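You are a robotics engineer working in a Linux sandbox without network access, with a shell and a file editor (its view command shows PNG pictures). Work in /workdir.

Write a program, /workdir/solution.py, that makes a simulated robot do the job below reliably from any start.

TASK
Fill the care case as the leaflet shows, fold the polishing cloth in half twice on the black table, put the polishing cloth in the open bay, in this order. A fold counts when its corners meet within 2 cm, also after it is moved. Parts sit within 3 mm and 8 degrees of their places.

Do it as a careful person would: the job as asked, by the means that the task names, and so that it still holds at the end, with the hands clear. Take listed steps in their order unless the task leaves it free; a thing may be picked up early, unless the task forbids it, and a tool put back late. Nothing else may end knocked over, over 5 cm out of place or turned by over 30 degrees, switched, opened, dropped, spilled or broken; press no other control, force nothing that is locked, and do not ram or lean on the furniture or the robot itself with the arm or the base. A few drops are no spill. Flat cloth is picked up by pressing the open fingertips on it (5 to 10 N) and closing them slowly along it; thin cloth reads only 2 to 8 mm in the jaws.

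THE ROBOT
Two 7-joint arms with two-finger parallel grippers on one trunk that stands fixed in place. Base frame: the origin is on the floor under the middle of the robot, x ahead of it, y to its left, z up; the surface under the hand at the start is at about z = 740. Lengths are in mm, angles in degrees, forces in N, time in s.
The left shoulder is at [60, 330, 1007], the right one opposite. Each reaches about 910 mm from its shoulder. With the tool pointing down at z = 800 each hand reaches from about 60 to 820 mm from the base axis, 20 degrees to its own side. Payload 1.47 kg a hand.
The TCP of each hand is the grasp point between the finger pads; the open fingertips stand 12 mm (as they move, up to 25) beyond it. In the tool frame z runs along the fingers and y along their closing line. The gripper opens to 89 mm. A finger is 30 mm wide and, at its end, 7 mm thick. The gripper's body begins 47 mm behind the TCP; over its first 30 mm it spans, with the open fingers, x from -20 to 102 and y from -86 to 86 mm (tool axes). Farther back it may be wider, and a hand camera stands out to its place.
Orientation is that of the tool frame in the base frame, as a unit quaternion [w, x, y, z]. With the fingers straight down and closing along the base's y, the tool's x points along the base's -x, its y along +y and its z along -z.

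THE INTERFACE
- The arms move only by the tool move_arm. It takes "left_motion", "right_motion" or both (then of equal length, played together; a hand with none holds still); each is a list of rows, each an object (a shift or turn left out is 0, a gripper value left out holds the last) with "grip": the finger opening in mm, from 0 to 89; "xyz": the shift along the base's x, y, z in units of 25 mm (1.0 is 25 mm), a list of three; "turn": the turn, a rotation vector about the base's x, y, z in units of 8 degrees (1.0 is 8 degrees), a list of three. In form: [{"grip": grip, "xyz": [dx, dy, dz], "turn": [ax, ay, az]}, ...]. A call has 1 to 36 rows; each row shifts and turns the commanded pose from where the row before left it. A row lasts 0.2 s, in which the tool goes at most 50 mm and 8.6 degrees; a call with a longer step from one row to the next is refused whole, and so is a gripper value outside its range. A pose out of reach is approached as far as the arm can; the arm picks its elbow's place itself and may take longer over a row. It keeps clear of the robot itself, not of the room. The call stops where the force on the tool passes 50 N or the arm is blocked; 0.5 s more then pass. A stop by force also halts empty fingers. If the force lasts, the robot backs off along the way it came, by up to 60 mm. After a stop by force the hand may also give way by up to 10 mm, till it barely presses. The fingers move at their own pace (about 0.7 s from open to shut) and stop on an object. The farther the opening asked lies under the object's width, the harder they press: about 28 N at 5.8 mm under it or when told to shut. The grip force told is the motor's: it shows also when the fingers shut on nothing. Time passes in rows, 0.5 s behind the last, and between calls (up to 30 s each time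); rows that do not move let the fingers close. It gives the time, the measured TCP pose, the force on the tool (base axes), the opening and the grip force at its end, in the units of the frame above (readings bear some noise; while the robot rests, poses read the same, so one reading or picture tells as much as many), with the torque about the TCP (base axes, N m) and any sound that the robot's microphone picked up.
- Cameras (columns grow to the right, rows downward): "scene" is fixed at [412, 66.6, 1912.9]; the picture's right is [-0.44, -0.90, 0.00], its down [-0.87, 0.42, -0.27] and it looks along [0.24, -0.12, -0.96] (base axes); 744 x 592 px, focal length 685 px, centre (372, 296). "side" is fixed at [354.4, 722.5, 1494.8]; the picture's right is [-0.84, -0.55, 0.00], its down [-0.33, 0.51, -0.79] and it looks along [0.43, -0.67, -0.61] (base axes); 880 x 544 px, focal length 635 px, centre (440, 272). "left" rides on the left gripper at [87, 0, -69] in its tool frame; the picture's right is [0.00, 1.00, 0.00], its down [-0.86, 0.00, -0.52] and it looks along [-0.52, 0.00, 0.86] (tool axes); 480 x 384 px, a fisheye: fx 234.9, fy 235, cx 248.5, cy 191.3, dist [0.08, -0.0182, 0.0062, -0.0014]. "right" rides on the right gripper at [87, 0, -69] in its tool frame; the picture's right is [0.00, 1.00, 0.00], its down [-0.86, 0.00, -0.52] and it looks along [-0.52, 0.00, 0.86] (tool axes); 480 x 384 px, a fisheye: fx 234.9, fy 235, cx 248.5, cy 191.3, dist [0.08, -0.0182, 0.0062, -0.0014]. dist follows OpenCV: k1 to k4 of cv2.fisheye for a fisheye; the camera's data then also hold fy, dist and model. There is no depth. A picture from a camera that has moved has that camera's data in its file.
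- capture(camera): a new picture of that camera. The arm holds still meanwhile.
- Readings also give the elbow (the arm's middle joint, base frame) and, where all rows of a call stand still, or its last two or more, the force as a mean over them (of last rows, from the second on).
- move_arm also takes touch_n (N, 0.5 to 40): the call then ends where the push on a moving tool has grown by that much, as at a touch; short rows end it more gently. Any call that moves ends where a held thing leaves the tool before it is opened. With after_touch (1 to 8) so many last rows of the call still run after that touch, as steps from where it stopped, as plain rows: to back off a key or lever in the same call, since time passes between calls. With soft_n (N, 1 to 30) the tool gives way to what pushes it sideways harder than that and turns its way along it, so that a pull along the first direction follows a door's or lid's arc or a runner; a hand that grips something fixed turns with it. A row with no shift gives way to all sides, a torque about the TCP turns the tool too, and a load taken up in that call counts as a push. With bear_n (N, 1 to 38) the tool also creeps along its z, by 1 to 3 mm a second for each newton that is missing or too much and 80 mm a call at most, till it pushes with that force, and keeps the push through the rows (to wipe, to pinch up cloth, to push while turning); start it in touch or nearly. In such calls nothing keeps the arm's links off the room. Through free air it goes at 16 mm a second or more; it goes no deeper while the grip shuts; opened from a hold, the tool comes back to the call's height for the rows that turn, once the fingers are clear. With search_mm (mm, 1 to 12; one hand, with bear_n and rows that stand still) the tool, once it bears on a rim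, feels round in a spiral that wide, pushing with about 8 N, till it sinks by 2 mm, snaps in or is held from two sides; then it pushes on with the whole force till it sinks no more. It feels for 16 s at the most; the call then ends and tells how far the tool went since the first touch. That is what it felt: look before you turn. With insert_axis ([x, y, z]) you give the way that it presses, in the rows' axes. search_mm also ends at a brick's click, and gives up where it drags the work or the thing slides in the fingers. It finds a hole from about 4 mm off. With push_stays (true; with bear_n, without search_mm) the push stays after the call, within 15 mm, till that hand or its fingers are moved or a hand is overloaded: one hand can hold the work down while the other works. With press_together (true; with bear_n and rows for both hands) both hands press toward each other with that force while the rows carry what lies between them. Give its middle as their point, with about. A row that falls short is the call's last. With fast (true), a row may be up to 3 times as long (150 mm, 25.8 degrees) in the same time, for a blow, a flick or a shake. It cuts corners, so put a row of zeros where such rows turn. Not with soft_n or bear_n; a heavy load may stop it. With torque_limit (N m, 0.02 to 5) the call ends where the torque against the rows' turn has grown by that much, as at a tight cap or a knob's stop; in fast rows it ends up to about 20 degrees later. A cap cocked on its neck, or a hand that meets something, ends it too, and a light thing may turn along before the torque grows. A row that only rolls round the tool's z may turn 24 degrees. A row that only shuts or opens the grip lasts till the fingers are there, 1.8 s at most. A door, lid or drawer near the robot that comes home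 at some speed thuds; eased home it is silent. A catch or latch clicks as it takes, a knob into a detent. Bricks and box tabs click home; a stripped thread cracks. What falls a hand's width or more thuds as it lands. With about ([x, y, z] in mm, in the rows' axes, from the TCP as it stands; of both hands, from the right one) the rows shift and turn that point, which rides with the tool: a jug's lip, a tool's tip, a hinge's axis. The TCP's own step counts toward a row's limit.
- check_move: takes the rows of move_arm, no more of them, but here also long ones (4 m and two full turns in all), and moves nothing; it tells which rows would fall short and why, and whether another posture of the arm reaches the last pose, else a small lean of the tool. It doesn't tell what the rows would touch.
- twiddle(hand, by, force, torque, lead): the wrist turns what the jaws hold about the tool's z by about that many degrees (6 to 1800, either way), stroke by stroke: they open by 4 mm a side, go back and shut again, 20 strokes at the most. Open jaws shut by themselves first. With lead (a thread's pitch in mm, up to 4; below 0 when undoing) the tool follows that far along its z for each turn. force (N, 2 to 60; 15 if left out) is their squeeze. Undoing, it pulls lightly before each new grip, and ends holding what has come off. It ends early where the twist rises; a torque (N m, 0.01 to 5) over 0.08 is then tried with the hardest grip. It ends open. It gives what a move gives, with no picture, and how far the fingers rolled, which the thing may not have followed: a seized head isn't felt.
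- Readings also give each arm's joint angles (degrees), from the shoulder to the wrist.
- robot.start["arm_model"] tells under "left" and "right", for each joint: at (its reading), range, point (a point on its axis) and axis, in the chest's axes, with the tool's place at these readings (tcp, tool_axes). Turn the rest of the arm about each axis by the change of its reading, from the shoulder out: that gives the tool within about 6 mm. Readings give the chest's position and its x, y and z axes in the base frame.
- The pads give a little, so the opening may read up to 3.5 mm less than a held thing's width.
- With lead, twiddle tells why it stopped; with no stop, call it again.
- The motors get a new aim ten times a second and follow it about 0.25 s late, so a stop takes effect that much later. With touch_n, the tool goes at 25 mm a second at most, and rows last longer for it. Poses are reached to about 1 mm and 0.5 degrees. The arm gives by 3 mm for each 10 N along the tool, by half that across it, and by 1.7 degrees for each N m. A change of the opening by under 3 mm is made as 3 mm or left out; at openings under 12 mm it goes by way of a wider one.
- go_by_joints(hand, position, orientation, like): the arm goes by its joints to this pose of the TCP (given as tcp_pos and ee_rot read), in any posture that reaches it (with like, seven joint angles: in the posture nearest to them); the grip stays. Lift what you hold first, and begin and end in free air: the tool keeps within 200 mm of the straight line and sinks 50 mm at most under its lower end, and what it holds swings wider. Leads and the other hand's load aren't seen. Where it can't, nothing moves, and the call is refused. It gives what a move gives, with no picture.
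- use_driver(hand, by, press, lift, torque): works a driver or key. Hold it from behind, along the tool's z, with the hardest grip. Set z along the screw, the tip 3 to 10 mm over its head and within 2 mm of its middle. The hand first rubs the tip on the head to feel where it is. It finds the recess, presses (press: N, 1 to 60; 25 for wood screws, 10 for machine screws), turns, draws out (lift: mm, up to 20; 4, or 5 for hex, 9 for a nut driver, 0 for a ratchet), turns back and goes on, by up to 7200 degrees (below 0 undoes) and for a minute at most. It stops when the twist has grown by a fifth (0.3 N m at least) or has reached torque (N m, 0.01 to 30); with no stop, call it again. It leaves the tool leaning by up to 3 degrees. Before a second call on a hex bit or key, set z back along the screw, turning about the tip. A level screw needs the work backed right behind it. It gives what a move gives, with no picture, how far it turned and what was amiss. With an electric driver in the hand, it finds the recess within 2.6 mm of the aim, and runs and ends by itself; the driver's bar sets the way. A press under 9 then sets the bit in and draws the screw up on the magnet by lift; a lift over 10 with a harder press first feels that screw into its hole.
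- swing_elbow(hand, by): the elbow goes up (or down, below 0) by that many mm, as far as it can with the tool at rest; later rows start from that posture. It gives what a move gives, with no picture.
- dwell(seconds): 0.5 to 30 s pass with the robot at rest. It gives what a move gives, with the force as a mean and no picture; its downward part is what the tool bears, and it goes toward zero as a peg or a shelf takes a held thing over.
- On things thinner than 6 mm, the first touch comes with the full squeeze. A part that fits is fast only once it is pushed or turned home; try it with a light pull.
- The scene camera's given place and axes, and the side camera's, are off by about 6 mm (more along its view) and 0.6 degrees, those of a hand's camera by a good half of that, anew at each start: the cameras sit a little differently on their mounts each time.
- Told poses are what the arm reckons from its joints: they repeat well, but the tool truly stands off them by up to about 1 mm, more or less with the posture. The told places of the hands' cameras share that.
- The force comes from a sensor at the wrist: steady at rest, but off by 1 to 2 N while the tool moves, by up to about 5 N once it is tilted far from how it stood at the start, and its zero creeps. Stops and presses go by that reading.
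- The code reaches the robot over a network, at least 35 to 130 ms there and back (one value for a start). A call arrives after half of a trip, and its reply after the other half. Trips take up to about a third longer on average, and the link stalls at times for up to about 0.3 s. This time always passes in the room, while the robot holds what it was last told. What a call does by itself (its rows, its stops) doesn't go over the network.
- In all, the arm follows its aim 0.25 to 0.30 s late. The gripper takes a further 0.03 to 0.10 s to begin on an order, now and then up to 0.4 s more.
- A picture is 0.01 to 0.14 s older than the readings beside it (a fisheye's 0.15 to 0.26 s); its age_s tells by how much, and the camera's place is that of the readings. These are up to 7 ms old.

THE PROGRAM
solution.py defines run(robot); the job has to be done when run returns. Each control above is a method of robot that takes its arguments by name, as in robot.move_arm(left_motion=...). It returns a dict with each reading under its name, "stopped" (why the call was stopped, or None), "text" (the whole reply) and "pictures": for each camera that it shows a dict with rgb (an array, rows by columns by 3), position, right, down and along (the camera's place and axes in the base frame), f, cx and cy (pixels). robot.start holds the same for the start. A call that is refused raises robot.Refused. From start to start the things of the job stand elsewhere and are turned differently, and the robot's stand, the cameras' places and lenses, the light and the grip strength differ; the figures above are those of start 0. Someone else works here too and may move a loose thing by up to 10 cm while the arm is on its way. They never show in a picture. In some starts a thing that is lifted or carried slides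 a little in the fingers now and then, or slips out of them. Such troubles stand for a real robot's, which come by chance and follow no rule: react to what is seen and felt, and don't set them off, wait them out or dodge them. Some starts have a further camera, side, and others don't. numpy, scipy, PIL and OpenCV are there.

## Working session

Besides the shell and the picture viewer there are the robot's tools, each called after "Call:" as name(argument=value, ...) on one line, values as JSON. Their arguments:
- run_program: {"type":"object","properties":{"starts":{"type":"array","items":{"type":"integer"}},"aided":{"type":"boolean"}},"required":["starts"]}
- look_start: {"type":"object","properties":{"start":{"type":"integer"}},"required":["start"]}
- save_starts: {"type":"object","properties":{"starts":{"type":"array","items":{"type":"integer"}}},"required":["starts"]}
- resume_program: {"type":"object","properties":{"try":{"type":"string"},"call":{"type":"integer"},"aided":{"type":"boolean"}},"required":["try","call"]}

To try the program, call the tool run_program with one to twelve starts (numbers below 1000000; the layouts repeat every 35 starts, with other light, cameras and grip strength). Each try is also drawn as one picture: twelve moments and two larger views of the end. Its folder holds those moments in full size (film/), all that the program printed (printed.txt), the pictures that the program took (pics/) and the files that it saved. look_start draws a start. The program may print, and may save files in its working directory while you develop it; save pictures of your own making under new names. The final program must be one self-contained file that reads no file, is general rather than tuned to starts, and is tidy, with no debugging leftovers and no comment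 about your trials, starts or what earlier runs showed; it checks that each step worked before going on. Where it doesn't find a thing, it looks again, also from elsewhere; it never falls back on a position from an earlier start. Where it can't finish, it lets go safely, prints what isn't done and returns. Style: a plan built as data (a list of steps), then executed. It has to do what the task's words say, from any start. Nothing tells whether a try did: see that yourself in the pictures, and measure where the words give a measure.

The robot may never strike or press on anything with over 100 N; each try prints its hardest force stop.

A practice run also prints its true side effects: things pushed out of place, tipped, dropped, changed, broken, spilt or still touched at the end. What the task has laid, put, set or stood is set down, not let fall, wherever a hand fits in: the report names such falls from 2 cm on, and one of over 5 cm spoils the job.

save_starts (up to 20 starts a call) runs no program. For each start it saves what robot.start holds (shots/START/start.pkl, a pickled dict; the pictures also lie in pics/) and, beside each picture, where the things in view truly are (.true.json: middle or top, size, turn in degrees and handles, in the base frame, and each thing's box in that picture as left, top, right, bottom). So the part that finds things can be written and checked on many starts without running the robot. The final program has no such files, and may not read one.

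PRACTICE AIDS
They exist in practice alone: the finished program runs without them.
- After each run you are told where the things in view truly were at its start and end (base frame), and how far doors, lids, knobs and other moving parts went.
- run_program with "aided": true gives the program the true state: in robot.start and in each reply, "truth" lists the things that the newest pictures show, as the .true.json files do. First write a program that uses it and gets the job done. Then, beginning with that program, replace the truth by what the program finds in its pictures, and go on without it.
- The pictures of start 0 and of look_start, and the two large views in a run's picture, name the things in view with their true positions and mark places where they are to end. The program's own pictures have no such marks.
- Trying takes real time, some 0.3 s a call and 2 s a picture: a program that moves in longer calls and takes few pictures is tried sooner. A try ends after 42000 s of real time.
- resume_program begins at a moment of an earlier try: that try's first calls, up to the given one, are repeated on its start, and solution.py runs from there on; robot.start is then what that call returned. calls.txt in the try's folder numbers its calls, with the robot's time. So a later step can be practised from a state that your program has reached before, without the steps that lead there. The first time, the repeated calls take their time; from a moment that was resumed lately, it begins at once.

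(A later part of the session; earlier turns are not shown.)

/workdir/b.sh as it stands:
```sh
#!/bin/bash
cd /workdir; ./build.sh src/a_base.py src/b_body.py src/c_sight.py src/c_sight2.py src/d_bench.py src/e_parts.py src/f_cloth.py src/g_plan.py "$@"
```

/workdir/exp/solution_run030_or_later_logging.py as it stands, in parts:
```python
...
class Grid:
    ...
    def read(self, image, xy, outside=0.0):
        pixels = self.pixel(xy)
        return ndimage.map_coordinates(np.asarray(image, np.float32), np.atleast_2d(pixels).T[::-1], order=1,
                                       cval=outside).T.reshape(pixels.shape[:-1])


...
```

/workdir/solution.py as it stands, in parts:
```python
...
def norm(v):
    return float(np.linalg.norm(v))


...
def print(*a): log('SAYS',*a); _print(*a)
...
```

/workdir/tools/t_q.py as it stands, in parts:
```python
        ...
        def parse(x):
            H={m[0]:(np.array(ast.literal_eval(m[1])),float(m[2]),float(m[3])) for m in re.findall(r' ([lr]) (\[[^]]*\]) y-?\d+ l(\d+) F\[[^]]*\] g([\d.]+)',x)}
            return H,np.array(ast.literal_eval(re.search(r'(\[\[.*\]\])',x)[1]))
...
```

```bash
cd /workdir; sed -n 303,530p src/f_cloth.py
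```

```text
        self.set_down([hand], way)

    def corner_holds(self, hand, corner, way):
        """The ways to pinch a corner of a cloth that is to be laid this way, the best first.

        A ridge along the hem between the hands lets the cloth hang widest and is easily spread again.
        """
        hem, side = (heading(bearing(-corner.out) + SIDE[hand] * way * turn) for turn in (45.0, -45.0))
        turn = wrap(-SIDE[hand] * 90.0 - bearing(hem))
        out = self.body.outward(hand, self.middle + [0.0, SIDE[hand] * 130.0])
        for cost, closing, inset in ((0.0, side, CORNER_DEPTH * side + CORNER_MARGIN * hem),
                                     (0.5, hem, CORNER_DEPTH * hem + CORNER_MARGIN * side), (0.6, corner.out, -46.0 * corner.out)):
            yaws = sorted((wrap(bearing(closing) + turn + quarter) for quarter in (90.0, -90.0)), key=lambda yaw: -SIDE[hand] * yaw)
            for yaw in yaws:
                pose = next(self.bench.stances(hand, at(corner.xy + inset, CLOTH_Z), [(0, yaw - turn)], CORNER_GAP, 21), None)
                if pose and abs(pose.yaw + turn - out) < ROLL_RANGE:
                    yield Hold(pose, pose.yaw + turn, way, cost)

    def worth(self, corner):
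        """A corner that was just held may be bunched, and one that felt thick is none of the cloth's own."""
        return (corner.score + 0.1) * min((trust for xy, trust in self.doubtful if norm(corner.xy - xy) < 65.0), default=1.0)

    def kinship(self, first, second, way):
        """How likely two corners share a hem that runs clockwise (way 1) or counterclockwise from the first."""
        distance, girth = norm(first.xy - second.xy), len(self.sheet.ring)
        around = way * (first.along - second.along) % girth
        if distance < 100.0 or around > 0.55 * girth:
            return 0.0
        if distance > CLOTH.max() + 12.0 or around > CLOTH.max() + 30.0:
            return 0.15
        if np.take(self.sheet.bends, first.along - way * np.arange(around), mode="wrap").min() < -28.0:
            return 0.35
        if around < distance + 15.0:
            return np.interp(distance, CLOTH.min() - [35.0, 15.0], [0.5, 1.5])
        return 1.0

    def pairs(self):
        """Places for the left and the right hand, each pair with the way to lay the cloth and with its promise."""
        corners = sorted(self.sheet.corners(), key=self.worth, reverse=True)[:6]
        for (first, second), way in itertools.product(itertools.permutations(corners, 2), (1, -1)):
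            yield self.worth(first) * self.worth(second) * self.kinship(first, second, way), first, second, way
        for corner, way in itertools.product(corners, (1, -1)):
            for point in self.sheet.hem_points(corner, way) if corner.score > 0.3 else ():
                value = 0.8 * self.worth(corner) * self.worth(point)
                yield value, point, corner, way
                yield value, corner, point, -way

    def hanging_poses(self, holds, spacing):
        x, y = self.middle
        return {h: self.body.reaching(h, [x - 90.0 * hold.way, y + SIDE[h] * spacing / 2, HANG_Z + 10.0], hold.yaw)
                for h, hold in holds.items()}

    def arranged(self, holds, slack):
        """The least awkward grasp with these holds in which the hands keep clear of each other, and its cost."""
        body = self.body
        poses = {h: hold.pose for h, hold in holds.items()}
        spacing = float(np.clip(norm(poses["left"].tip() - poses["right"].tip()) + 0.4 * slack, 125.0, 240.0))
        ends = self.hanging_poses(holds, spacing)
        asides = [(0.0, {})] + sorted(
            ((0.1 + shift / 250.0, {h: Pose.by_tip(poses[h].tip() + [0.0, SIDE[h] * shift, 35.0], poses[h].yaw, [0.0, -SIDE[h] * 34.0])})
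             for h in HANDS for shift in (0.0, 30.0, 60.0)), key=lambda aside: aside[0])
        for cost, aside in asides:
            starts = {**poses, **aside}
            if (all(body.spans(h, pose) and self.bench.clearance(pose, 5.0) > 5.0 for h, pose in aside.items())
                    and all(body.apart({h: starts[h].toward(ends[h], share) for h in HANDS}, CORNER_GAP * (share == 0.0))
                            for share in np.linspace(0.0, 1.0, 5))):
                return cost, Grasp(holds, spacing, aside)
        return 1.0, None

    def choose_grasp(self):
        """The most promising grasp. When nothing was gained twice, a flap lies along a side: then take a side's ends."""
        best, chosen = 0.0, None
        for value, first, second, way in sorted(self.pairs(), key=lambda pair: -pair[0]):
            leftward = unit(first.xy - second.xy)[1]
            if self.idle_rounds % 3 == 2 and leftward > 0.7:
                value *= 0.3
            if value <= best or leftward < -0.6:
                continue
            slack = way * (first.along - second.along) % len(self.sheet.ring) - norm(first.xy - second.xy)
            for pair in itertools.product(self.corner_holds("left", first, way), self.corner_holds("right", second, way)):
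                promise = value * np.prod([0.95 - 0.5 * hold.cost + 0.05 * way for hold in pair])
                cost, grasp = self.arranged(dict(zip(HANDS, pair)), slack) if promise > best else (1.0, None)
                if promise * (1.0 - cost) > best:
                    best, chosen = promise * (1.0 - cost), grasp
        return chosen

    def hang(self, grasp):
        """Hang the cloth taut between the hands and return their spacing."""
        body = self.body
        poses = self.hanging_poses(grasp.holds, grasp.spacing)
        body.move({h: [body.lifted(h, body.aim[h], 70.0), poses[h]] for h in HANDS})
        body.move(self.hanging_poses(grasp.holds, CLOTH.max()), speed=25.0, touch_n=2.0)
        if not all(self.holds(h) for h in HANDS):
            raise Trouble("a corner left the fingers")
        return norm(body.aim["left"].tip() - body.aim["right"].tip()) - 4.0

    def lay(self, holds, spacing):
        """Lay the hanging cloth by drawing it along the table; a last step back lays the held hem outward."""
        x, y = self.middle
        way = holds["left"].way
        yaws = {h: holds[h].yaw for h in HANDS}
        begin, end = x - 90.0 * way, x + 85.0 if way > 0 else self.bench.room.near + 90.0
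        start = next((s for s in begin - way * np.arange(135.0 if way > 0 else 95.0, 0.0, -5.0) if all(self.body.spans(
            h, self.body.reaching(h, [s, y + SIDE[h] * spacing / 2, HANG_Z], yaws[h])) for h in HANDS)), begin)
        slope = [(begin, HANG_Z + 10.0), (start, HANG_Z), (start + way * 25.0, 995.0), (end - way * 70.0, 822.0), (end, TABLE_Z + 44.0)]
        self.carry_both([(s, z, spacing) for s, z in slope], y, yaws, 200.0)
        self.carry_both([(end - way * 38.0, TABLE_Z + 9.0, spacing)], y, yaws, 80.0)
        self.set_down(HANDS, np.array([way, 0.0]))
        self.patience, self.least_slack, self.pull_way = PATIENCE, np.inf, way

    def set_down(self, hands, way):
        """Spread the pinched ridges under light pressure, then draw the cloth on a little, which takes the slack out."""
        body = self.body
        self.doubtful = [(body.aim[h].tip()[:2] + 50.0 * way, 0.6 if body.gap(h) < ONE_LAYER else 0.2) for h in hands]
        body.move({h: body.lifted(h, body.aim[h], TABLE_Z + 6.0 - body.aim[h].tip()[2]) for h in hands}, speed=80.0)
        closings = {h: heading(body.aim[h].yaw + 90.0) for h in hands}
        spread = {h: body.aim[h].shifted(at(c * (c @ way) * CORNER_GAP / 2, 0.0)) for h, c in closings.items()}
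        drawn = {h: p.shifted(at(34.0 * way + [0.0, SIDE[h] * 5.0], 0.0)) for h, p in spread.items()}
        stages = [poses for poses in (spread, drawn) if all(body.spans(h, p, -4.0) for h, p in poses.items())]
        self.rub(0.0, [(CORNER_GAP, poses) for poses in stages or [{h: body.aim[h] for h in hands}]], 4.0)
        body.rise(hands, TABLE_Z + 80.0)
        self.expect(self.middle)

    def pulls(self):
        """Places inside two corners, with how to draw each: along the short diagonal, or a hem outward."""
        tips, lacks, shear = self.sheet.whole_tips, self.sheet.lacks, self.sheet.shear
        spots = np.array([tip + 20.0 * unit(self.sheet.centre - tip) for tip in self.sheet.tips])
        if lacks.max() < 9.0 and abs(shear) > 5.0:
            ends = [1, 3] if shear > 0.0 else [0, 2]
            yield spots[ends], [(abs(shear) / 4 + 2.5) * unit(tips[k] - self.sheet.centre) for k in ends]
        for way in (self.pull_way, -self.pull_way):
            ends, backs, hem = ([1, 2], [0, 3], 1) if way > 0 else ([0, 3], [1, 2], 3)
            self.pull_way = -way
            for most in (50.0, 30.0, 15.0):
                yield spots[ends], [np.clip(lacks[side] + 10.0, 10.0, most) * unit(tips[end] - tips[back])
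                                    + np.clip(lacks[hem] / 2 + 5.0, 5.0, 20.0) * unit(tips[end] - tips[other])
                                    for side, end, back, other in zip((0, 2), ends, backs, ends[::-1])]

    def ear_strokes(self):
        """Places and shifts with which one hand strokes a dog-ear outward while the other holds the opposite corner."""
        sheet = self.sheet
        ears = list(sheet.dog_ears.items())
        for k, (corner, depth) in ears[::-1] if self.strokes else ears:
            out = unit(corner - sheet.centre)
            stroke, hold = (corner - (2.0 * depth + 20.0) * out, (2.0 * depth + 10.0) * out), (sheet.centre - 150.0 * out, np.zeros(2))
            yield tuple(zip(*((stroke, hold) if k < 2 else (hold, stroke))))

    def draw(self, options):
        """Press on the cloth with both hands and draw them along, by the first option for which there is room; false if none."""
        body, room = self.body, self.bench.room
        for spots, shifts in options:
            goals = np.add(spots, shifts)
            corners = goals + [20.0 * unit(spot - self.sheet.centre) for spot in spots]
            if room.inside(corners).min() < 6.0 or room.off_leaflet(at(corners, TABLE_Z)).min() < 8.0:
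                continue
            for yaw in (60.0, 100.0, 10.0):
                ends = {h: body.reaching(h, at(goal, CLOTH_Z + 25.0), SIDE[h] * yaw).raised(-25.0) for h, goal in zip(HANDS, goals)}
                if min(self.bench.clearance(pose, 0.0) for pose in ends.values()) > 3.0:
                    self.bench.approach({h: ends[h].shifted(-at(shift, 0.0)) for h, shift in zip(HANDS, shifts)}, 0.0)
                    self.rub(0.0, [(0.0, ends)], 3.0)
                    body.rise(HANDS, TABLE_Z + 60.0)
                    self.expect(self.sheet.tips.mean(0))
                    return True
        return False

    def smooth(self):
        """Draw two corners outward, which takes the slack out."""
        self.patience, self.least_slack = self.patience - 1, min(self.least_slack, self.sheet.slack)
        if self.draw(self.pulls()) and self.sheet.slack < self.least_slack - 3.0:
            self.patience = PATIENCE

    # -- folding it

    def halve(self):
        """Pinch the cloth's cross line at both ends, lift it so that the halves hang together, and lay it down.

        Shear sets the upper half off a little along the fold. For the near edge, the cloth will be turned so that the lower
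        half, which goes round the outside of the second fold, is the longer one at the end that is carried over.
        """
        body = self.body
        tips = self.sheet.whole_tips
        depth = (sides_of(tips) + self.sheet.lacks)[0]
        middles = tips[:2].mean(0) - tips[2:].mean(0)
        square = across(self.sheet.vertices[1:3].mean(0) - self.sheet.vertices[[0, 3]].mean(0))
        line, spacing = 0.3 * unit(middles) + 0.7 * unit(square), norm(middles) - 32.0
        options = [self.bench.stances(h, at(tips.mean(0) + SIDE[h] * unit(line) * spacing / 2, CLOTH_Z),
                                      [(0, bearing(line)), (0, bearing(-line))], RIDGE_GAP) for h in HANDS]
        pairs = sorted(itertools.product(*(itertools.islice(o, 20) for o in options)),
                       key=lambda pair: sum(norm(p.lean) ** 2 for p in pair))
        poses = next((dict(zip(HANDS, p)) for p in pairs if body.apart(dict(zip(HANDS, p)), RIDGE_GAP)), None)
        if poses is None:
            raise Trouble("the hands do not fit at the cloth's cross line")
        self.patience, self.least_slack, self.best_cover = PATIENCE, np.inf, 0.0
        self.open_side = 1.0 if self.hand == "left" or 0.6 * self.sheet.shear > 0.15 * (depth - CLOTH.mean()) else -1.0
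        self.faces_edge = True
        self.pinch(poses, RIDGE_GAP, RIDGE_FORCE)
        x, y = self.middle
        leg, end = depth / 2 - 15.0, x - 70.0
        yaws = {h: poses[h].yaw + 90.0 - bearing(line) for h in HANDS}
        leans = {h: poses[h].lean + [RIDGE_LEAN, 0.0] for h in HANDS}

        def follow(stations, **options):
            self.carry_both([(end + s, TABLE_Z + z, spacing) for s, z in stations], y, yaws, 120.0, leans, **options)

        body.move({h: body.lifted(h, body.aim[h], leg + 5.0) for h in HANDS}, speed=120.0)
        follow([(215.0, leg + 25.0)], rest=2)
        follow([(200.0, leg + 2.0), (155.0, leg - 12.0), (110.0, leg - 42.0), (60.0, leg - 85.0), (15.0, 14.0), (0.0, 12.0)])
        body.set_grip(HANDS, [26.0])
        follow([(-18.0, 20.0), (-48.0, 22.0), (-55.0, 80.0)])
        self.expect(np.array([end + 45.0, y]), 2)
        self.doubtful = []

    def slide(self, here, there, offsets, level):
        """Slide the folded cloth from one frame to another under the open fingertips, both equally low all the way."""
        body = self.body
        for lean, hand, offset in itertools.product(sorted(range(-18, 19, 6), key=abs), ("right", "left"), offsets):
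            turns = 360.0 * round((body.outward(hand, here.xy) - offset - (here.yaw + there.yaw) / 2) / 360.0)
            start, end = (Pose.by_tip(at(frame.xy, level), frame.yaw + offset + turns, lean * heading(frame.yaw + offset), OPEN)
                          for frame in (here, there))
            if all(body.reaches(hand, pose) and body.spans(hand, pose.raised(25.0)) and self.bench.clearance(pose, OPEN) > 3.0
                   for pose in (start, start.toward(end, 0.5), end)):
                body.park([OTHER[hand]])
                self.bench.approach({hand: start}, OPEN)
                self.rub(OPEN, [(OPEN, {hand: end})], 4.0)
                body.rise([hand], level + 60.0)
                return
        self.stranded = True
        raise Trouble("the folded cloth is out of reach")
```

```bash
cd /workdir; ./b.sh; wc solution.py; python -m pyflakes solution.py 2>&1 | head; python - <<'E'
import ast,re,collections
s=open('solution.py').read()
t=ast.parse(s)
names=set()
for n in ast.walk(t):
    if isinstance(n,(ast.FunctionDef,ast.ClassDef)): names.add(n.name)
for n in t.body:
    if isinstance(n,ast.Assign):
        for tt in n.targets:
            for x in ast.walk(tt):
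                if isinstance(x,ast.Name): names.add(x.id)
    if isinstance(n,(ast.Import,ast.ImportFrom)):
        for a in n.names: names.add((a.asname or a.name).split('.')[0])
for n in sorted(names):
    if len(re.findall(r'\b'+n+r'\b',s))<2: print('unused',n)
attrs=collections.Counter()
loads=set()
for n in ast.walk(t):
    if isinstance(n,ast.Attribute):
        if isinstance(n.ctx,ast.Store): attrs[n.attr]+=1
        else: loads.add(n.attr)
print('stored never loaded',[a for a in attrs if a not in loads])
print(max(map(len,s.splitlines())))
E
grep -n "#" solution.py | grep -v "# --" | head -20; grep -n -i "open(\|truth\|debug\|trial\|layout\|pickle\|log" solution.py | head
```

```text
  2707  16639 141028 solution.py
python3.13: No module named pyflakes
stored never loaded []
145
981:# In the order of the leaflet, each with its pocket's place in the case.
1409:# Where a part is tried when it stands on its pocket's rim: along the fingers' width and along their closing line.
563:    mask = cv2.morphologyEx(mask.astype(np.uint8), cv2.MORPH_CLOSE, disc(close / grid.cell))
564:    mask = cv2.morphologyEx(mask, cv2.MORPH_OPEN, disc(trim / grid.cell))
594:    paper = cv2.morphologyEx(cv2.morphologyEx(paper.astype(np.uint8), cv2.MORPH_CLOSE, disc(2)), cv2.MORPH_OPEN, disc(6))
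841:        return np.log(cv2.GaussianBlur(tinted(self.view)[..., :2].sum(-1), (0, 0), 0.7) + 0.1)
887:    """Tones are logarithms against the table's: of brightness, of red over green and of green over blue."""
1006:        red, green, blue = cv2.split(np.log(self.colours))
1037:        layers.append(np.log(least + np.minimum(ratio, most)))
1097:        return float(np.exp(np.log(np.maximum(shares, 0.02)) @ weights / weights.sum())) if weights.any() else 0.0
```

```bash
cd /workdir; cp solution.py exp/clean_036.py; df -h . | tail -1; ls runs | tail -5
```

```text
/dev/vda        252G  3.2G   78G   4% /
035_start423
035_start449
035_start458
035_start484
035_start493
```

Call:
run_program(starts=[252,253,254,255,256,257,258,259,260,261,262,263])

```text
start 252: the program ran to its end; ended at 845 s after 418 calls; force stops 0; side effects: none; picture: runs/036_start252/film.png
truly, at the start (base frame, mm): care case middle [704.0, -376.0, 760.0], turned -173.0 degrees; groove wash bottle middle [792.0, 260.0, 789.0], turned 153.0 degrees; stylus drops vial middle [583.0, 297.0, 770.0], turned 147.0 degrees; bubble level middle [549.0, 495.0, 756.0], turned 134.0 degrees; singles adapter middle [622.0, 372.0, 759.0], turned 136.0 degrees; tip putty pot middle [736.0, 412.0, 760.0], turned 29.0 degrees; groove brush middle [518.0, 378.0, 759.0], turned 147.0 degrees; polishing cloth middle [613.0, 9.0, 762.0], its own corners [[561.0, 111.0, 741.0], [623.0, 16.0, 741.0], [703.0, -14.0, 754.0], [546.0, -1.0, 741.0]], 20% lying open; black table top [750.0, -20.0, 740.0], turned -90.0 degrees; open bay top [697.0, -316.0, 748.0], turned -173.0 degrees
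truly, at the end (base frame, mm): care case middle [704.0, -377.0, 760.0], turned -173.0 degrees; groove wash bottle middle [789.0, -498.0, 797.0], turned 88.0 degrees; stylus drops vial middle [791.0, -433.0, 778.0], turned 88.0 degrees; bubble level middle [719.0, -506.0, 764.0], turned -14.0 degrees; singles adapter middle [650.0, -515.0, 767.0], turned 76.0 degrees; tip putty pot middle [633.0, -451.0, 768.0], turned -49.0 degrees; groove brush middle [712.0, -443.0, 767.0], turned -173.0 degrees; polishing cloth middle [696.0, -309.0, 752.0], its own corners [[612.0, -251.0, 750.0], [613.0, -251.0, 757.0], [614.0, -251.0, 759.0], [612.0, -253.0, 749.0]], 26% lying open; black table top [750.0, -20.0, 740.0], turned -90.0 degrees; open bay top [697.0, -316.0, 748.0], turned -173.0 degrees
All done.

start 253: the program ran to its end; ended at 835 s after 396 calls; force stops 0; side effects: none; picture: runs/036_start253/film.png
truly, at the start (base frame, mm): care case middle [673.0, -273.0, 760.0], turned 19.0 degrees; groove wash bottle middle [613.0, 468.0, 789.0], turned -74.0 degrees; stylus drops vial middle [480.0, 73.0, 770.0], turned -110.0 degrees; bubble level middle [759.0, 297.0, 756.0], turned 19.0 degrees; singles adapter middle [530.0, 228.0, 759.0], turned 104.0 degrees; tip putty pot middle [607.0, 357.0, 760.0], turned 91.0 degrees; groove brush middle [472.0, 507.0, 759.0], turned 51.0 degrees; polishing cloth middle [617.0, 133.0, 759.0], its own corners [[592.0, 246.0, 741.0], [604.0, 152.0, 741.0], [721.0, 57.0, 741.0], [527.0, 112.0, 741.0]], 26% lying open; black table top [750.0, 80.0, 740.0], turned -90.0 degrees; open bay top [693.0, -330.0, 748.0], turned 19.0 degrees
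truly, at the end (base frame, mm): care case middle [673.0, -273.0, 760.0], turned 19.0 degrees; groove wash bottle middle [564.0, -172.0, 797.0], turned -140.0 degrees; stylus drops vial middle [576.0, -237.0, 778.0], turned -131.0 degrees; bubble level middle [631.0, -149.0, 764.0], turned -77.0 degrees; singles adapter middle [697.0, -126.0, 767.0], turned 93.0 degrees; tip putty pot middle [725.0, -184.0, 768.0], turned 39.0 degrees; groove brush middle [652.0, -210.0, 767.0], turned 19.0 degrees; polishing cloth middle [691.0, -314.0, 756.0], its own corners [[596.0, -286.0, 751.0], [597.0, -284.0, 753.0], [599.0, -282.0, 754.0], [598.0, -287.0, 749.0]], 25% lying open; black table top [750.0, 80.0, 740.0], turned -90.0 degrees; open bay top [693.0, -330.0, 748.0], turned 19.0 degrees
All done.

start 254: the program ran to its end; ended at 1203 s after 559 calls; force stops 0; side effects: none; picture: runs/036_start254/film.png
truly, at the start (base frame, mm): care case middle [677.0, -228.0, 760.0], turned 2.0 degrees; groove wash bottle middle [582.0, 236.0, 789.0], turned 120.0 degrees; stylus drops vial middle [494.0, 360.0, 770.0], turned -30.0 degrees; bubble level middle [604.0, 407.0, 756.0], turned 157.0 degrees; singles adapter middle [782.0, 80.0, 759.0], turned -25.0 degrees; tip putty pot middle [759.0, 208.0, 760.0], turned -59.0 degrees; groove brush middle [763.0, 363.0, 759.0], turned 42.0 degrees; polishing cloth middle [614.0, 100.0, 764.0], its own corners [[581.0, 209.0, 742.0], [616.0, 95.0, 741.0], [710.0, 60.0, 750.0], [556.0, 139.0, 770.0]], 19% lying open; black table top [800.0, 30.0, 740.0], turned -90.0 degrees; open bay top [679.0, -289.0, 748.0], turned 2.0 degrees
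truly, at the end (base frame, mm): care case middle [677.0, -228.0, 760.0], turned 2.0 degrees; groove wash bottle middle [603.0, -100.0, 797.0], turned 94.0 degrees; stylus drops vial middle [594.0, -165.0, 778.0], turned 11.0 degrees; bubble level middle [672.0, -98.0, 764.0], turned -165.0 degrees; singles adapter middle [743.0, -95.0, 767.0], turned -75.0 degrees; tip putty pot middle [753.0, -159.0, 768.0], turned -127.0 degrees; groove brush middle [675.0, -162.0, 767.0], turned 2.0 degrees; polishing cloth middle [684.0, -275.0, 757.0], its own corners [[603.0, -218.0, 754.0], [605.0, -221.0, 749.0], [598.0, -220.0, 751.0], [599.0, -219.0, 753.0]], 24% lying open; black table top [800.0, 30.0, 740.0], turned -90.0 degrees; open bay top [679.0, -289.0, 748.0], turned 2.0 degrees
All done.

start 255: the program ran to its end; ended at 947 s after 455 calls; force stops 0; side effects: none; picture: runs/036_start255/film.png
truly, at the start (base frame, mm): care case middle [697.0, -252.0, 760.0], turned 40.0 degrees; groove wash bottle middle [827.0, 291.0, 789.0], turned 7.0 degrees; stylus drops vial middle [485.0, 482.0, 770.0], turned 102.0 degrees; bubble level middle [549.0, 458.0, 756.0], turned 124.0 degrees; singles adapter middle [499.0, 365.0, 759.0], turned 161.0 degrees; tip putty pot middle [674.0, 340.0, 760.0], turned -103.0 degrees; groove brush middle [731.0, 427.0, 759.0], turned 116.0 degrees; polishing cloth middle [688.0, 42.0, 760.0], its own corners [[672.0, 150.0, 741.0], [694.0, 40.0, 741.0], [788.0, -43.0, 745.0], [616.0, 78.0, 761.0]], 24% lying open; black table top [800.0, 30.0, 740.0], turned -90.0 degrees; open bay top [736.0, -299.0, 748.0], turned 40.0 degrees
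truly, at the end (base frame, mm): care case middle [697.0, -252.0, 760.0], turned 40.0 degrees; groove wash bottle middle [560.0, -197.0, 797.0], turned -91.0 degrees; stylus drops vial middle [594.0, -252.0, 778.0], turned 51.0 degrees; bubble level middle [615.0, -152.0, 764.0], turned 177.0 degrees; singles adapter middle [669.0, -107.0, 767.0], turned 129.0 degrees; tip putty pot middle [715.0, -152.0, 768.0], turned -147.0 degrees; groove brush middle [655.0, -200.0, 767.0], turned -140.0 degrees; polishing cloth middle [743.0, -302.0, 752.0], its own corners [[722.0, -400.0, 757.0], [722.0, -401.0, 755.0], [722.0, -401.0, 753.0], [720.0, -401.0, 749.0]], 27% lying open; black table top [800.0, 30.0, 740.0], turned -90.0 degrees; open bay top [736.0, -299.0, 748.0], turned 40.0 degrees
All done.

start 256: the program ran to its end; ended at 784 s after 383 calls; force stops 0; side effects: none; picture: runs/036_start256/film.png
truly, at the start (base frame, mm): care case middle [546.0, -489.0, 760.0], turned 49.0 degrees; groove wash bottle middle [716.0, 121.0, 789.0], turned -60.0 degrees; stylus drops vial middle [600.0, 79.0, 770.0], turned 20.0 degrees; bubble level middle [582.0, 315.0, 756.0], turned -85.0 degrees; singles adapter middle [337.0, 358.0, 759.0], turned 172.0 degrees; tip putty pot middle [351.0, 119.0, 760.0], turned 74.0 degrees; groove brush middle [454.0, 239.0, 759.0], turned 34.0 degrees; polishing cloth middle [524.0, -28.0, 762.0], its own corners [[490.0, 80.0, 741.0], [539.0, -22.0, 741.0], [616.0, -46.0, 741.0], [448.0, -37.0, 742.0]], 21% lying open; black table top [650.0, -120.0, 740.0], turned -90.0 degrees; open bay top [592.0, -530.0, 748.0], turned 49.0 degrees
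truly, at the end (base frame, mm): care case middle [547.0, -490.0, 760.0], turned 49.0 degrees; groove wash bottle middle [404.0, -456.0, 797.0], turned -57.0 degrees; stylus drops vial middle [444.0, -506.0, 778.0], turned -53.0 degrees; bubble level middle [450.0, -404.0, 764.0], turned -129.0 degrees; singles adapter middle [496.0, -352.0, 767.0], turned 85.0 degrees; tip putty pot middle [550.0, -387.0, 768.0], turned 15.0 degrees; groove brush middle [498.0, -446.0, 767.0], turned 48.0 degrees; polishing cloth middle [588.0, -517.0, 757.0], its own corners [[489.0, -536.0, 751.0], [490.0, -541.0, 752.0], [491.0, -539.0, 754.0], [490.0, -535.0, 749.0]], 25% lying open; black table top [650.0, -120.0, 740.0], turned -90.0 degrees; open bay top [593.0, -530.0, 748.0], turned 49.0 degrees
seat the singles adapter: stopped in row 5 (right hand): the held thing left the tool; the commanded pose is now the measured one
All done.

start 257: the program ran to its end; ended at 1026 s after 473 calls; force stops 0; side effects: none; picture: runs/036_start257/film.png
truly, at the start (base frame, mm): care case middle [628.0, -441.0, 760.0], turned 173.0 degrees; groove wash bottle middle [704.0, 136.0, 789.0], turned 90.0 degrees; stylus drops vial middle [565.0, 202.0, 770.0], turned 65.0 degrees; bubble level middle [726.0, 457.0, 756.0], turned 146.0 degrees; singles adapter middle [480.0, 273.0, 759.0], turned 66.0 degrees; tip putty pot middle [397.0, 137.0, 760.0], turned 139.0 degrees; groove brush middle [573.0, 363.0, 759.0], turned 10.0 degrees; polishing cloth middle [557.0, -46.0, 763.0], its own corners [[556.0, 94.0, 747.0], [566.0, -40.0, 741.0], [619.0, -78.0, 745.0], [497.0, -26.0, 742.0]], 22% lying open; black table top [700.0, -70.0, 740.0], turned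 -90.0 degrees; open bay top [635.0, -380.0, 748.0], turned 173.0 degrees
truly, at the end (base frame, mm): care case middle [628.0, -441.0, 760.0], turned 173.0 degrees; groove wash bottle middle [682.0, -579.0, 797.0], turned 24.0 degrees; stylus drops vial middle [700.0, -516.0, 778.0], turned 72.0 degrees; bubble level middle [613.0, -571.0, 764.0], turned -3.0 degrees; singles adapter middle [544.0, -563.0, 767.0], turned -30.0 degrees; tip putty pot middle [544.0, -498.0, 768.0], turned 74.0 degrees; groove brush middle [620.0, -507.0, 767.0], turned -7.0 degrees; polishing cloth middle [639.0, -394.0, 756.0], its own corners [[551.0, -444.0, 754.0], [551.0, -444.0, 752.0], [555.0, -443.0, 749.0], [561.0, -448.0, 754.0]], 25% lying open; black table top [700.0, -70.0, 740.0], turned -90.0 degrees; open bay top [635.0, -380.0, 748.0], turned 173.0 degrees
spread the cloth: the fingers closed without the cloth
All done.

start 258: the program ran to its end; ended at 765 s after 382 calls; force stops 0; side effects: none; picture: runs/036_start258/film.png
truly, at the start (base frame, mm): care case middle [631.0, -365.0, 760.0], turned -139.0 degrees; groove wash bottle middle [671.0, 424.0, 789.0], turned 23.0 degrees; stylus drops vial middle [658.0, 188.0, 770.0], turned -42.0 degrees; bubble level middle [502.0, 407.0, 756.0], turned -62.0 degrees; singles adapter middle [397.0, 112.0, 759.0], turned -97.0 degrees; tip putty pot middle [599.0, 399.0, 760.0], turned 77.0 degrees; groove brush middle [428.0, 499.0, 759.0], turned -85.0 degrees; polishing cloth middle [602.0, 91.0, 757.0], its own corners [[580.0, 206.0, 741.0], [590.0, 96.0, 741.0], [710.0, 2.0, 741.0], [507.0, 62.0, 741.0]], 28% lying open; black table top [700.0, 30.0, 740.0], turned -90.0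 degrees; open bay top [591.0, -318.0, 748.0], turned -139.0 degrees
truly, at the end (base frame, mm): care case middle [631.0, -365.0, 760.0], turned -139.0 degrees; groove wash bottle middle [770.0, -418.0, 797.0], turned -50.0 degrees; stylus drops vial middle [735.0, -362.0, 778.0], turned -110.0 degrees; bubble level middle [717.0, -464.0, 764.0], turned -174.0 degrees; singles adapter middle [664.0, -510.0, 767.0], turned -162.0 degrees; tip putty pot middle [616.0, -467.0, 768.0], turned 7.0 degrees; groove brush middle [675.0, -414.0, 767.0], turned -139.0 degrees; polishing cloth middle [587.0, -310.0, 752.0], its own corners [[486.0, -313.0, 751.0], [485.0, -312.0, 754.0], [486.0, -309.0, 755.0], [488.0, -312.0, 749.0]], 26% lying open; black table top [700.0, 30.0, 740.0], turned -90.0 degrees; open bay top [591.0, -319.0, 748.0], turned -139.0 degrees
All done.

start 259: the program ran to its end; ended at 792 s after 385 calls; force stops 0; side effects: none; picture: runs/036_start259/film.png
truly, at the start (base frame, mm): care case middle [563.0, -368.0, 760.0], turned -73.0 degrees; groove wash bottle middle [671.0, 210.0, 789.0], turned -76.0 degrees; stylus drops vial middle [515.0, 306.0, 770.0], turned 35.0 degrees; bubble level middle [682.0, 89.0, 756.0], turned -119.0 degrees; singles adapter middle [492.0, 33.0, 759.0], turned 92.0 degrees; tip putty pot middle [684.0, 273.0, 760.0], turned 158.0 degrees; groove brush middle [494.0, 202.0, 759.0], turned -130.0 degrees; polishing cloth middle [550.0, -45.0, 756.0], its own corners [[529.0, 66.0, 741.0], [548.0, -31.0, 741.0], [654.0, -152.0, 741.0], [442.0, -95.0, 741.0]], 30% lying open; black table top [700.0, -120.0, 740.0], turned -90.0 degrees; open bay top [505.0, -385.0, 748.0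], turned -73.0 degrees
truly, at the end (base frame, mm): care case middle [563.0, -368.0, 760.0], turned -73.0 degrees; groove wash bottle middle [668.0, -263.0, 797.0], turned -74.0 degrees; stylus drops vial middle [604.0, -271.0, 778.0], turned -85.0 degrees; bubble level middle [688.0, -329.0, 764.0], turned -115.0 degrees; singles adapter middle [708.0, -397.0, 767.0], turned 77.0 degrees; tip putty pot middle [650.0, -424.0, 768.0], turned 13.0 degrees; groove brush middle [626.0, -349.0, 767.0], turned 107.0 degrees; polishing cloth middle [514.0, -385.0, 752.0], its own corners [[553.0, -293.0, 757.0], [556.0, -291.0, 749.0], [554.0, -290.0, 750.0], [553.0, -292.0, 752.0]], 26% lying open; black table top [700.0, -120.0, 740.0], turned -90.0 degrees; open bay top [505.0, -385.0, 748.0], turned -73.0 degrees
seat the putty pot: stopped in row 12 (left hand): the held thing left the tool; the commanded pose is now the measured one
seat the groove brush: stopped in row 7 (right hand): the held thing left the tool; the commanded pose is now the measured one
All done.

start 260: the program ran to its end; ended at 1875 s after 860 calls; force stops 0; side effects: none; picture: runs/036_start260/film.png
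truly, at the start (base frame, mm): care case middle [739.0, -316.0, 760.0], turned -87.0 degrees; groove wash bottle middle [690.0, 411.0, 789.0], turned 18.0 degrees; stylus drops vial middle [532.0, 200.0, 770.0], turned 94.0 degrees; bubble level middle [558.0, 418.0, 756.0], turned 110.0 degrees; singles adapter middle [745.0, 150.0, 759.0], turned -117.0 degrees; tip putty pot middle [522.0, 308.0, 760.0], turned -44.0 degrees; groove brush middle [567.0, 500.0, 759.0], turned 43.0 degrees; polishing cloth middle [635.0, 50.0, 761.0], its own corners [[639.0, 188.0, 742.0], [644.0, 49.0, 741.0], [735.0, -5.0, 741.0], [544.0, 51.0, 741.0]], 22% lying open; black table top [800.0, -20.0, 740.0], turned -90.0 degrees; open bay top [678.0, -320.0, 748.0], turned -87.0 degrees
truly, at the end (base frame, mm): care case middle [740.0, -316.0, 760.0], turned -86.0 degrees; groove wash bottle middle [866.0, -239.0, 797.0], turned -55.0 degrees; stylus drops vial middle [801.0, -233.0, 778.0], turned 75.0 degrees; bubble level middle [870.0, -309.0, 764.0], turned 27.0 degrees; singles adapter middle [874.0, -378.0, 767.0], turned -179.0 degrees; tip putty pot middle [811.0, -390.0, 768.0], turned -89.0 degrees; groove brush middle [805.0, -312.0, 767.0], turned 94.0 degrees; polishing cloth middle [664.0, -332.0, 758.0], its own corners [[594.0, -267.0, 763.0], [607.0, -254.0, 749.0], [608.0, -249.0, 751.0], [599.0, -268.0, 758.0]], 24% lying open; black table top [800.0, -20.0, 740.0], turned -90.0 degrees; open bay top [679.0, -320.0, 748.0], turned -86.0 degrees
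seat the groove brush: stopped in row 15 (right hand): the held thing left the tool; the commanded pose is now the measured one
spread the cloth: an arm fell short of its aim
letting go: an arm fell short of its aim
spread the cloth: a corner left the fingers
spread the cloth: the fingers closed without the cloth
All done.

start 261: the program ran to its end; ended at 774 s after 388 calls; force stops 0; side effects: none; picture: runs/036_start261/film.png
truly, at the start (base frame, mm): care case middle [647.0, -325.0, 760.0], turned -101.0 degrees; groove wash bottle middle [655.0, 257.0, 789.0], turned -107.0 degrees; stylus drops vial middle [661.0, 151.0, 770.0], turned -95.0 degrees; bubble level middle [507.0, 268.0, 756.0], turned -156.0 degrees; singles adapter middle [457.0, 410.0, 759.0], turned 103.0 degrees; tip putty pot middle [584.0, 304.0, 760.0], turned 41.0 degrees; groove brush middle [424.0, 294.0, 759.0], turned -100.0 degrees; polishing cloth middle [547.0, 35.0, 759.0], its own corners [[520.0, 149.0, 741.0], [543.0, 56.0, 741.0], [651.0, -69.0, 741.0], [453.0, 19.0, 741.0]], 29% lying open; black table top [700.0, -20.0, 740.0], turned -90.0 degrees; open bay top [587.0, -314.0, 748.0], turned -101.0 degrees
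truly, at the end (base frame, mm): care case middle [647.0, -325.0, 760.0], turned -101.0 degrees; groove wash bottle middle [787.0, -279.0, 797.0], turned -156.0 degrees; stylus drops vial middle [726.0, -258.0, 778.0], turned -112.0 degrees; bubble level middle [775.0, -347.0, 764.0], turned -156.0 degrees; singles adapter middle [762.0, -417.0, 767.0], turned -5.0 degrees; tip putty pot middle [697.0, -414.0, 768.0], turned -38.0 degrees; groove brush middle [712.0, -336.0, 767.0], turned -101.0 degrees; polishing cloth middle [576.0, -305.0, 756.0], its own corners [[505.0, -372.0, 751.0], [505.0, -375.0, 755.0], [505.0, -373.0, 756.0], [506.0, -371.0, 749.0]], 25% lying open; black table top [700.0, -20.0, 740.0], turned -90.0 degrees; open bay top [587.0, -314.0, 748.0], turned -101.0 degrees
seat the bubble level: stopped in row 9 (right hand): the held thing left the tool; the commanded pose is now the measured one
All done.

start 262: the program ran to its end; ended at 1102 s after 518 calls; force stops 0; side effects: none; picture: runs/036_start262/film.png
truly, at the start (base frame, mm): care case middle [609.0, -255.0, 760.0], turned -159.0 degrees; groove wash bottle middle [514.0, 216.0, 789.0], turned -42.0 degrees; stylus drops vial middle [452.0, 485.0, 770.0], turned -79.0 degrees; bubble level middle [828.0, 479.0, 756.0], turned -54.0 degrees; singles adapter middle [711.0, 575.0, 759.0], turned -159.0 degrees; tip putty pot middle [712.0, 376.0, 760.0], turned -46.0 degrees; groove brush middle [517.0, 434.0, 759.0], turned -180.0 degrees; polishing cloth middle [560.0, 131.0, 761.0], its own corners [[516.0, 269.0, 743.0], [556.0, 142.0, 741.0], [657.0, 45.0, 741.0], [505.0, 138.0, 761.0]], 28% lying open; black table top [750.0, 80.0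, 740.0], turned -90.0 degrees; open bay top [587.0, -198.0, 748.0], turned -159.0 degrees
truly, at the end (base frame, mm): care case middle [609.0, -255.0, 760.0], turned -159.0 degrees; groove wash bottle middle [723.0, -351.0, 797.0], turned -50.0 degrees; stylus drops vial middle [708.0, -287.0, 778.0], turned -164.0 degrees; bubble level middle [658.0, -376.0, 764.0], turned -130.0 degrees; singles adapter middle [593.0, -402.0, 767.0], turned 122.0 degrees; tip putty pot middle [562.0, -345.0, 768.0], turned -112.0 degrees; groove brush middle [633.0, -317.0, 767.0], turned -159.0 degrees; polishing cloth middle [586.0, -190.0, 752.0], its own corners [[491.0, -153.0, 756.0], [491.0, -156.0, 749.0], [490.0, -156.0, 751.0], [489.0, -154.0, 752.0]], 26% lying open; black table top [750.0, 80.0, 740.0], turned -90.0 degrees; open bay top [587.0, -198.0, 748.0], turned -159.0 degrees
seat the bubble level: stopped in row 6 (left hand): the held thing left the tool; the commanded pose is now the measured one
seat the singles adapter: stopped in row 6 (left hand): the held thing left the tool; the commanded pose is now the measured one
spread the cloth: stopped in row 16 (left hand): the held thing left the tool; the commanded pose is now the measured one
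spread the cloth: the fingers closed without the cloth
All done.

start 263: the program ran to its end; ended at 997 s after 483 calls; force stops 0; side effects: none; picture: runs/036_start263/film.png
truly, at the start (base frame, mm): care case middle [626.0, -256.0, 760.0], turned -55.0 degrees; groove wash bottle middle [708.0, 340.0, 789.0], turned 88.0 degrees; stylus drops vial middle [494.0, 293.0, 770.0], turned -13.0 degrees; bubble level middle [613.0, 352.0, 756.0], turned -61.0 degrees; singles adapter middle [435.0, 277.0, 759.0], turned 166.0 degrees; tip putty pot middle [780.0, 224.0, 760.0], turned -170.0 degrees; groove brush middle [584.0, 488.0, 759.0], turned 28.0 degrees; polishing cloth middle [549.0, 130.0, 761.0], its own corners [[516.0, 244.0, 741.0], [554.0, 137.0, 741.0], [655.0, 49.0, 765.0], [514.0, 143.0, 753.0]], 21% lying open; black table top [700.0, 30.0, 740.0], turned -90.0 degrees; open bay top [576.0, -291.0, 748.0], turned -55.0 degrees
truly, at the end (base frame, mm): care case middle [626.0, -256.0, 760.0], turned -55.0 degrees; groove wash bottle middle [692.0, -123.0, 797.0], turned 24.0 degrees; stylus drops vial middle [633.0, -152.0, 778.0], turned -25.0 degrees; bubble level middle [733.0, -180.0, 764.0], turned -74.0 degrees; singles adapter middle [773.0, -237.0, 767.0], turned 82.0 degrees; tip putty pot middle [725.0, -281.0, 768.0], turned 128.0 degrees; groove brush middle [680.0, -218.0, 767.0], turned -55.0 degrees; polishing cloth middle [571.0, -298.0, 753.0], its own corners [[470.0, -281.0, 756.0], [474.0, -276.0, 749.0], [472.0, -275.0, 751.0], [470.0, -277.0, 755.0]], 26% lying open; black table top [700.0, 30.0, 740.0], turned -90.0 degrees; open bay top [576.0, -291.0, 748.0], turned -55.0 degrees
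seat the bubble level: stopped in row 4 (right hand): the held thing left the tool; the commanded pose is now the measured one
All done.
```

```bash
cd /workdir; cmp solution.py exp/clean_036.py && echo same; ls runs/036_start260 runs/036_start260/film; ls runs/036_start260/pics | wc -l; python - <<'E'
import numpy as np, itertools
C={252:[[612,-251,750],[613,-251,757],[614,-251,759],[612,-253,749]],
253:[[596,-286,751],[597,-284,753],[599,-282,754],[598,-287,749]],
254:[[603,-218,754],[605,-221,749],[598,-220,751],[599,-219,753]],
255:[[722,-400,757],[722,-401,755],[722,-401,753],[720,-401,749]],
256:[[489,-536,751],[490,-541,752],[491,-539,754],[490,-535,749]],
257:[[551,-444,754],[551,-444,752],[555,-443,749],[561,-448,754]],
258:[[486,-313,751],[485,-312,754],[486,-309,755],[488,-312,749]],
259:[[553,-293,757],[556,-291,749],[554,-290,750],[553,-292,752]],
260:[[594,-267,763],[607,-254,749],[608,-249,751],[599,-268,758]],
261:[[505,-372,751],[505,-375,755],[505,-373,756],[506,-371,749]],
262:[[491,-153,756],[491,-156,749],[490,-156,751],[489,-154,752]],
263:[[470,-281,756],[474,-276,749],[472,-275,751],[470,-277,755]]}
# case x,y,yaw ; bottle vial level adapter pot brush (xy) ; brush yaw
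P={252:([704,-377,-173],[[789,-498],[791,-433],[719,-506],[650,-515],[633,-451],[712,-443]],-173),
253:([673,-273,19],[[564,-172],[576,-237],[631,-149],[697,-126],[725,-184],[652,-210]],19),
254:([677,-228,2],[[603,-100],[594,-165],[672,-98],[743,-95],[753,-159],[675,-162]],2),
255:([697,-252,40],[[560,-197],[594,-252],[615,-152],[669,-107],[715,-152],[655,-200]],-140),
256:([547,-490,49],[[404,-456],[444,-506],[450,-404],[496,-352],[550,-387],[498,-446]],48),
257:([628,-441,173],[[682,-579],[700,-516],[613,-571],[544,-563],[544,-498],[620,-507]],-7),
258:([631,-365,-139],[[770,-418],[735,-362],[717,-464],[664,-510],[616,-467],[675,-414]],-139),
259:([563,-368,-73],[[668,-263],[604,-271],[688,-329],[708,-397],[650,-424],[626,-349]],107),
260:([740,-316,-86],[[866,-239],[801,-233],[870,-309],[874,-378],[811,-390],[805,-312]],94),
261:([647,-325,-101],[[787,-279],[726,-258],[775,-347],[762,-417],[697,-414],[712,-336]],-101),
262:([609,-255,-159],[[723,-351],[708,-287],[658,-376],[593,-402],[562,-345],[633,-317]],-159),
263:([626,-256,-55],[[692,-123],[633,-152],[733,-180],[773,-237],[725,-281],[680,-218]],-55)}
L=np.array([[-70,130],[-79.8,66.2],[0,130],[70,130],[78,66.2],[0,66.2]])
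for s,c in C.items():
    c=np.array(c,float)
    d=max(np.linalg.norm(a-b) for a,b in itertools.combinations(c,2)); d2=max(np.linalg.norm((a-b)[:2]) for a,b in itertools.combinations(c,2))
    (x,y,a),p,b=P[s]; t=np.radians(a); R=np.array([[np.cos(t),-np.sin(t)],[np.sin(t),np.cos(t)]])
    e=np.linalg.norm(np.array(p)-([x,y]+L@R.T),axis=1).max()
    print(s,'corners 3d %.0f flat %.0f'%(d,d2),'worst part %.1f'%e,'brush turn',(b-a+90)%180-90)
E
```

```text
same
runs/036_start260:
calls.txt
film
film.png
pics
printed.txt
solution.py

runs/036_start260/film:
00_0s.png
01_40s.png
02_108s.png
03_177s.png
04_284s.png
05_434s.png
06_670s.png
07_830s.png
08_1005s.png
09_1176s.png
10_1535s.png
11_1875s.png
172
252 corners 3d 10 flat 3 worst part 2.0 brush turn 0
253 corners 3d 7 flat 5 worst part 1.3 brush turn 0
254 corners 3d 7 flat 7 worst part 1.0 brush turn 0
255 corners 3d 8 flat 2 worst part 2.0 brush turn 0
256 corners 3d 7 flat 6 worst part 1.9 brush turn -1
257 corners 3d 11 flat 11 worst part 2.0 brush turn 0
258 corners 3d 7 flat 4 worst part 1.2 brush turn 0
259 corners 3d 9 flat 4 worst part 1.7 brush turn 0
260 corners 3d 26 flat 23 worst part 2.2 brush turn 0
261 corners 3d 7 flat 4 worst part 2.8 brush turn 0
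262 corners 3d 8 flat 3 worst part 2.8 brush turn 0
263 corners 3d 9 flat 6 worst part 1.8 brush turn 0
```

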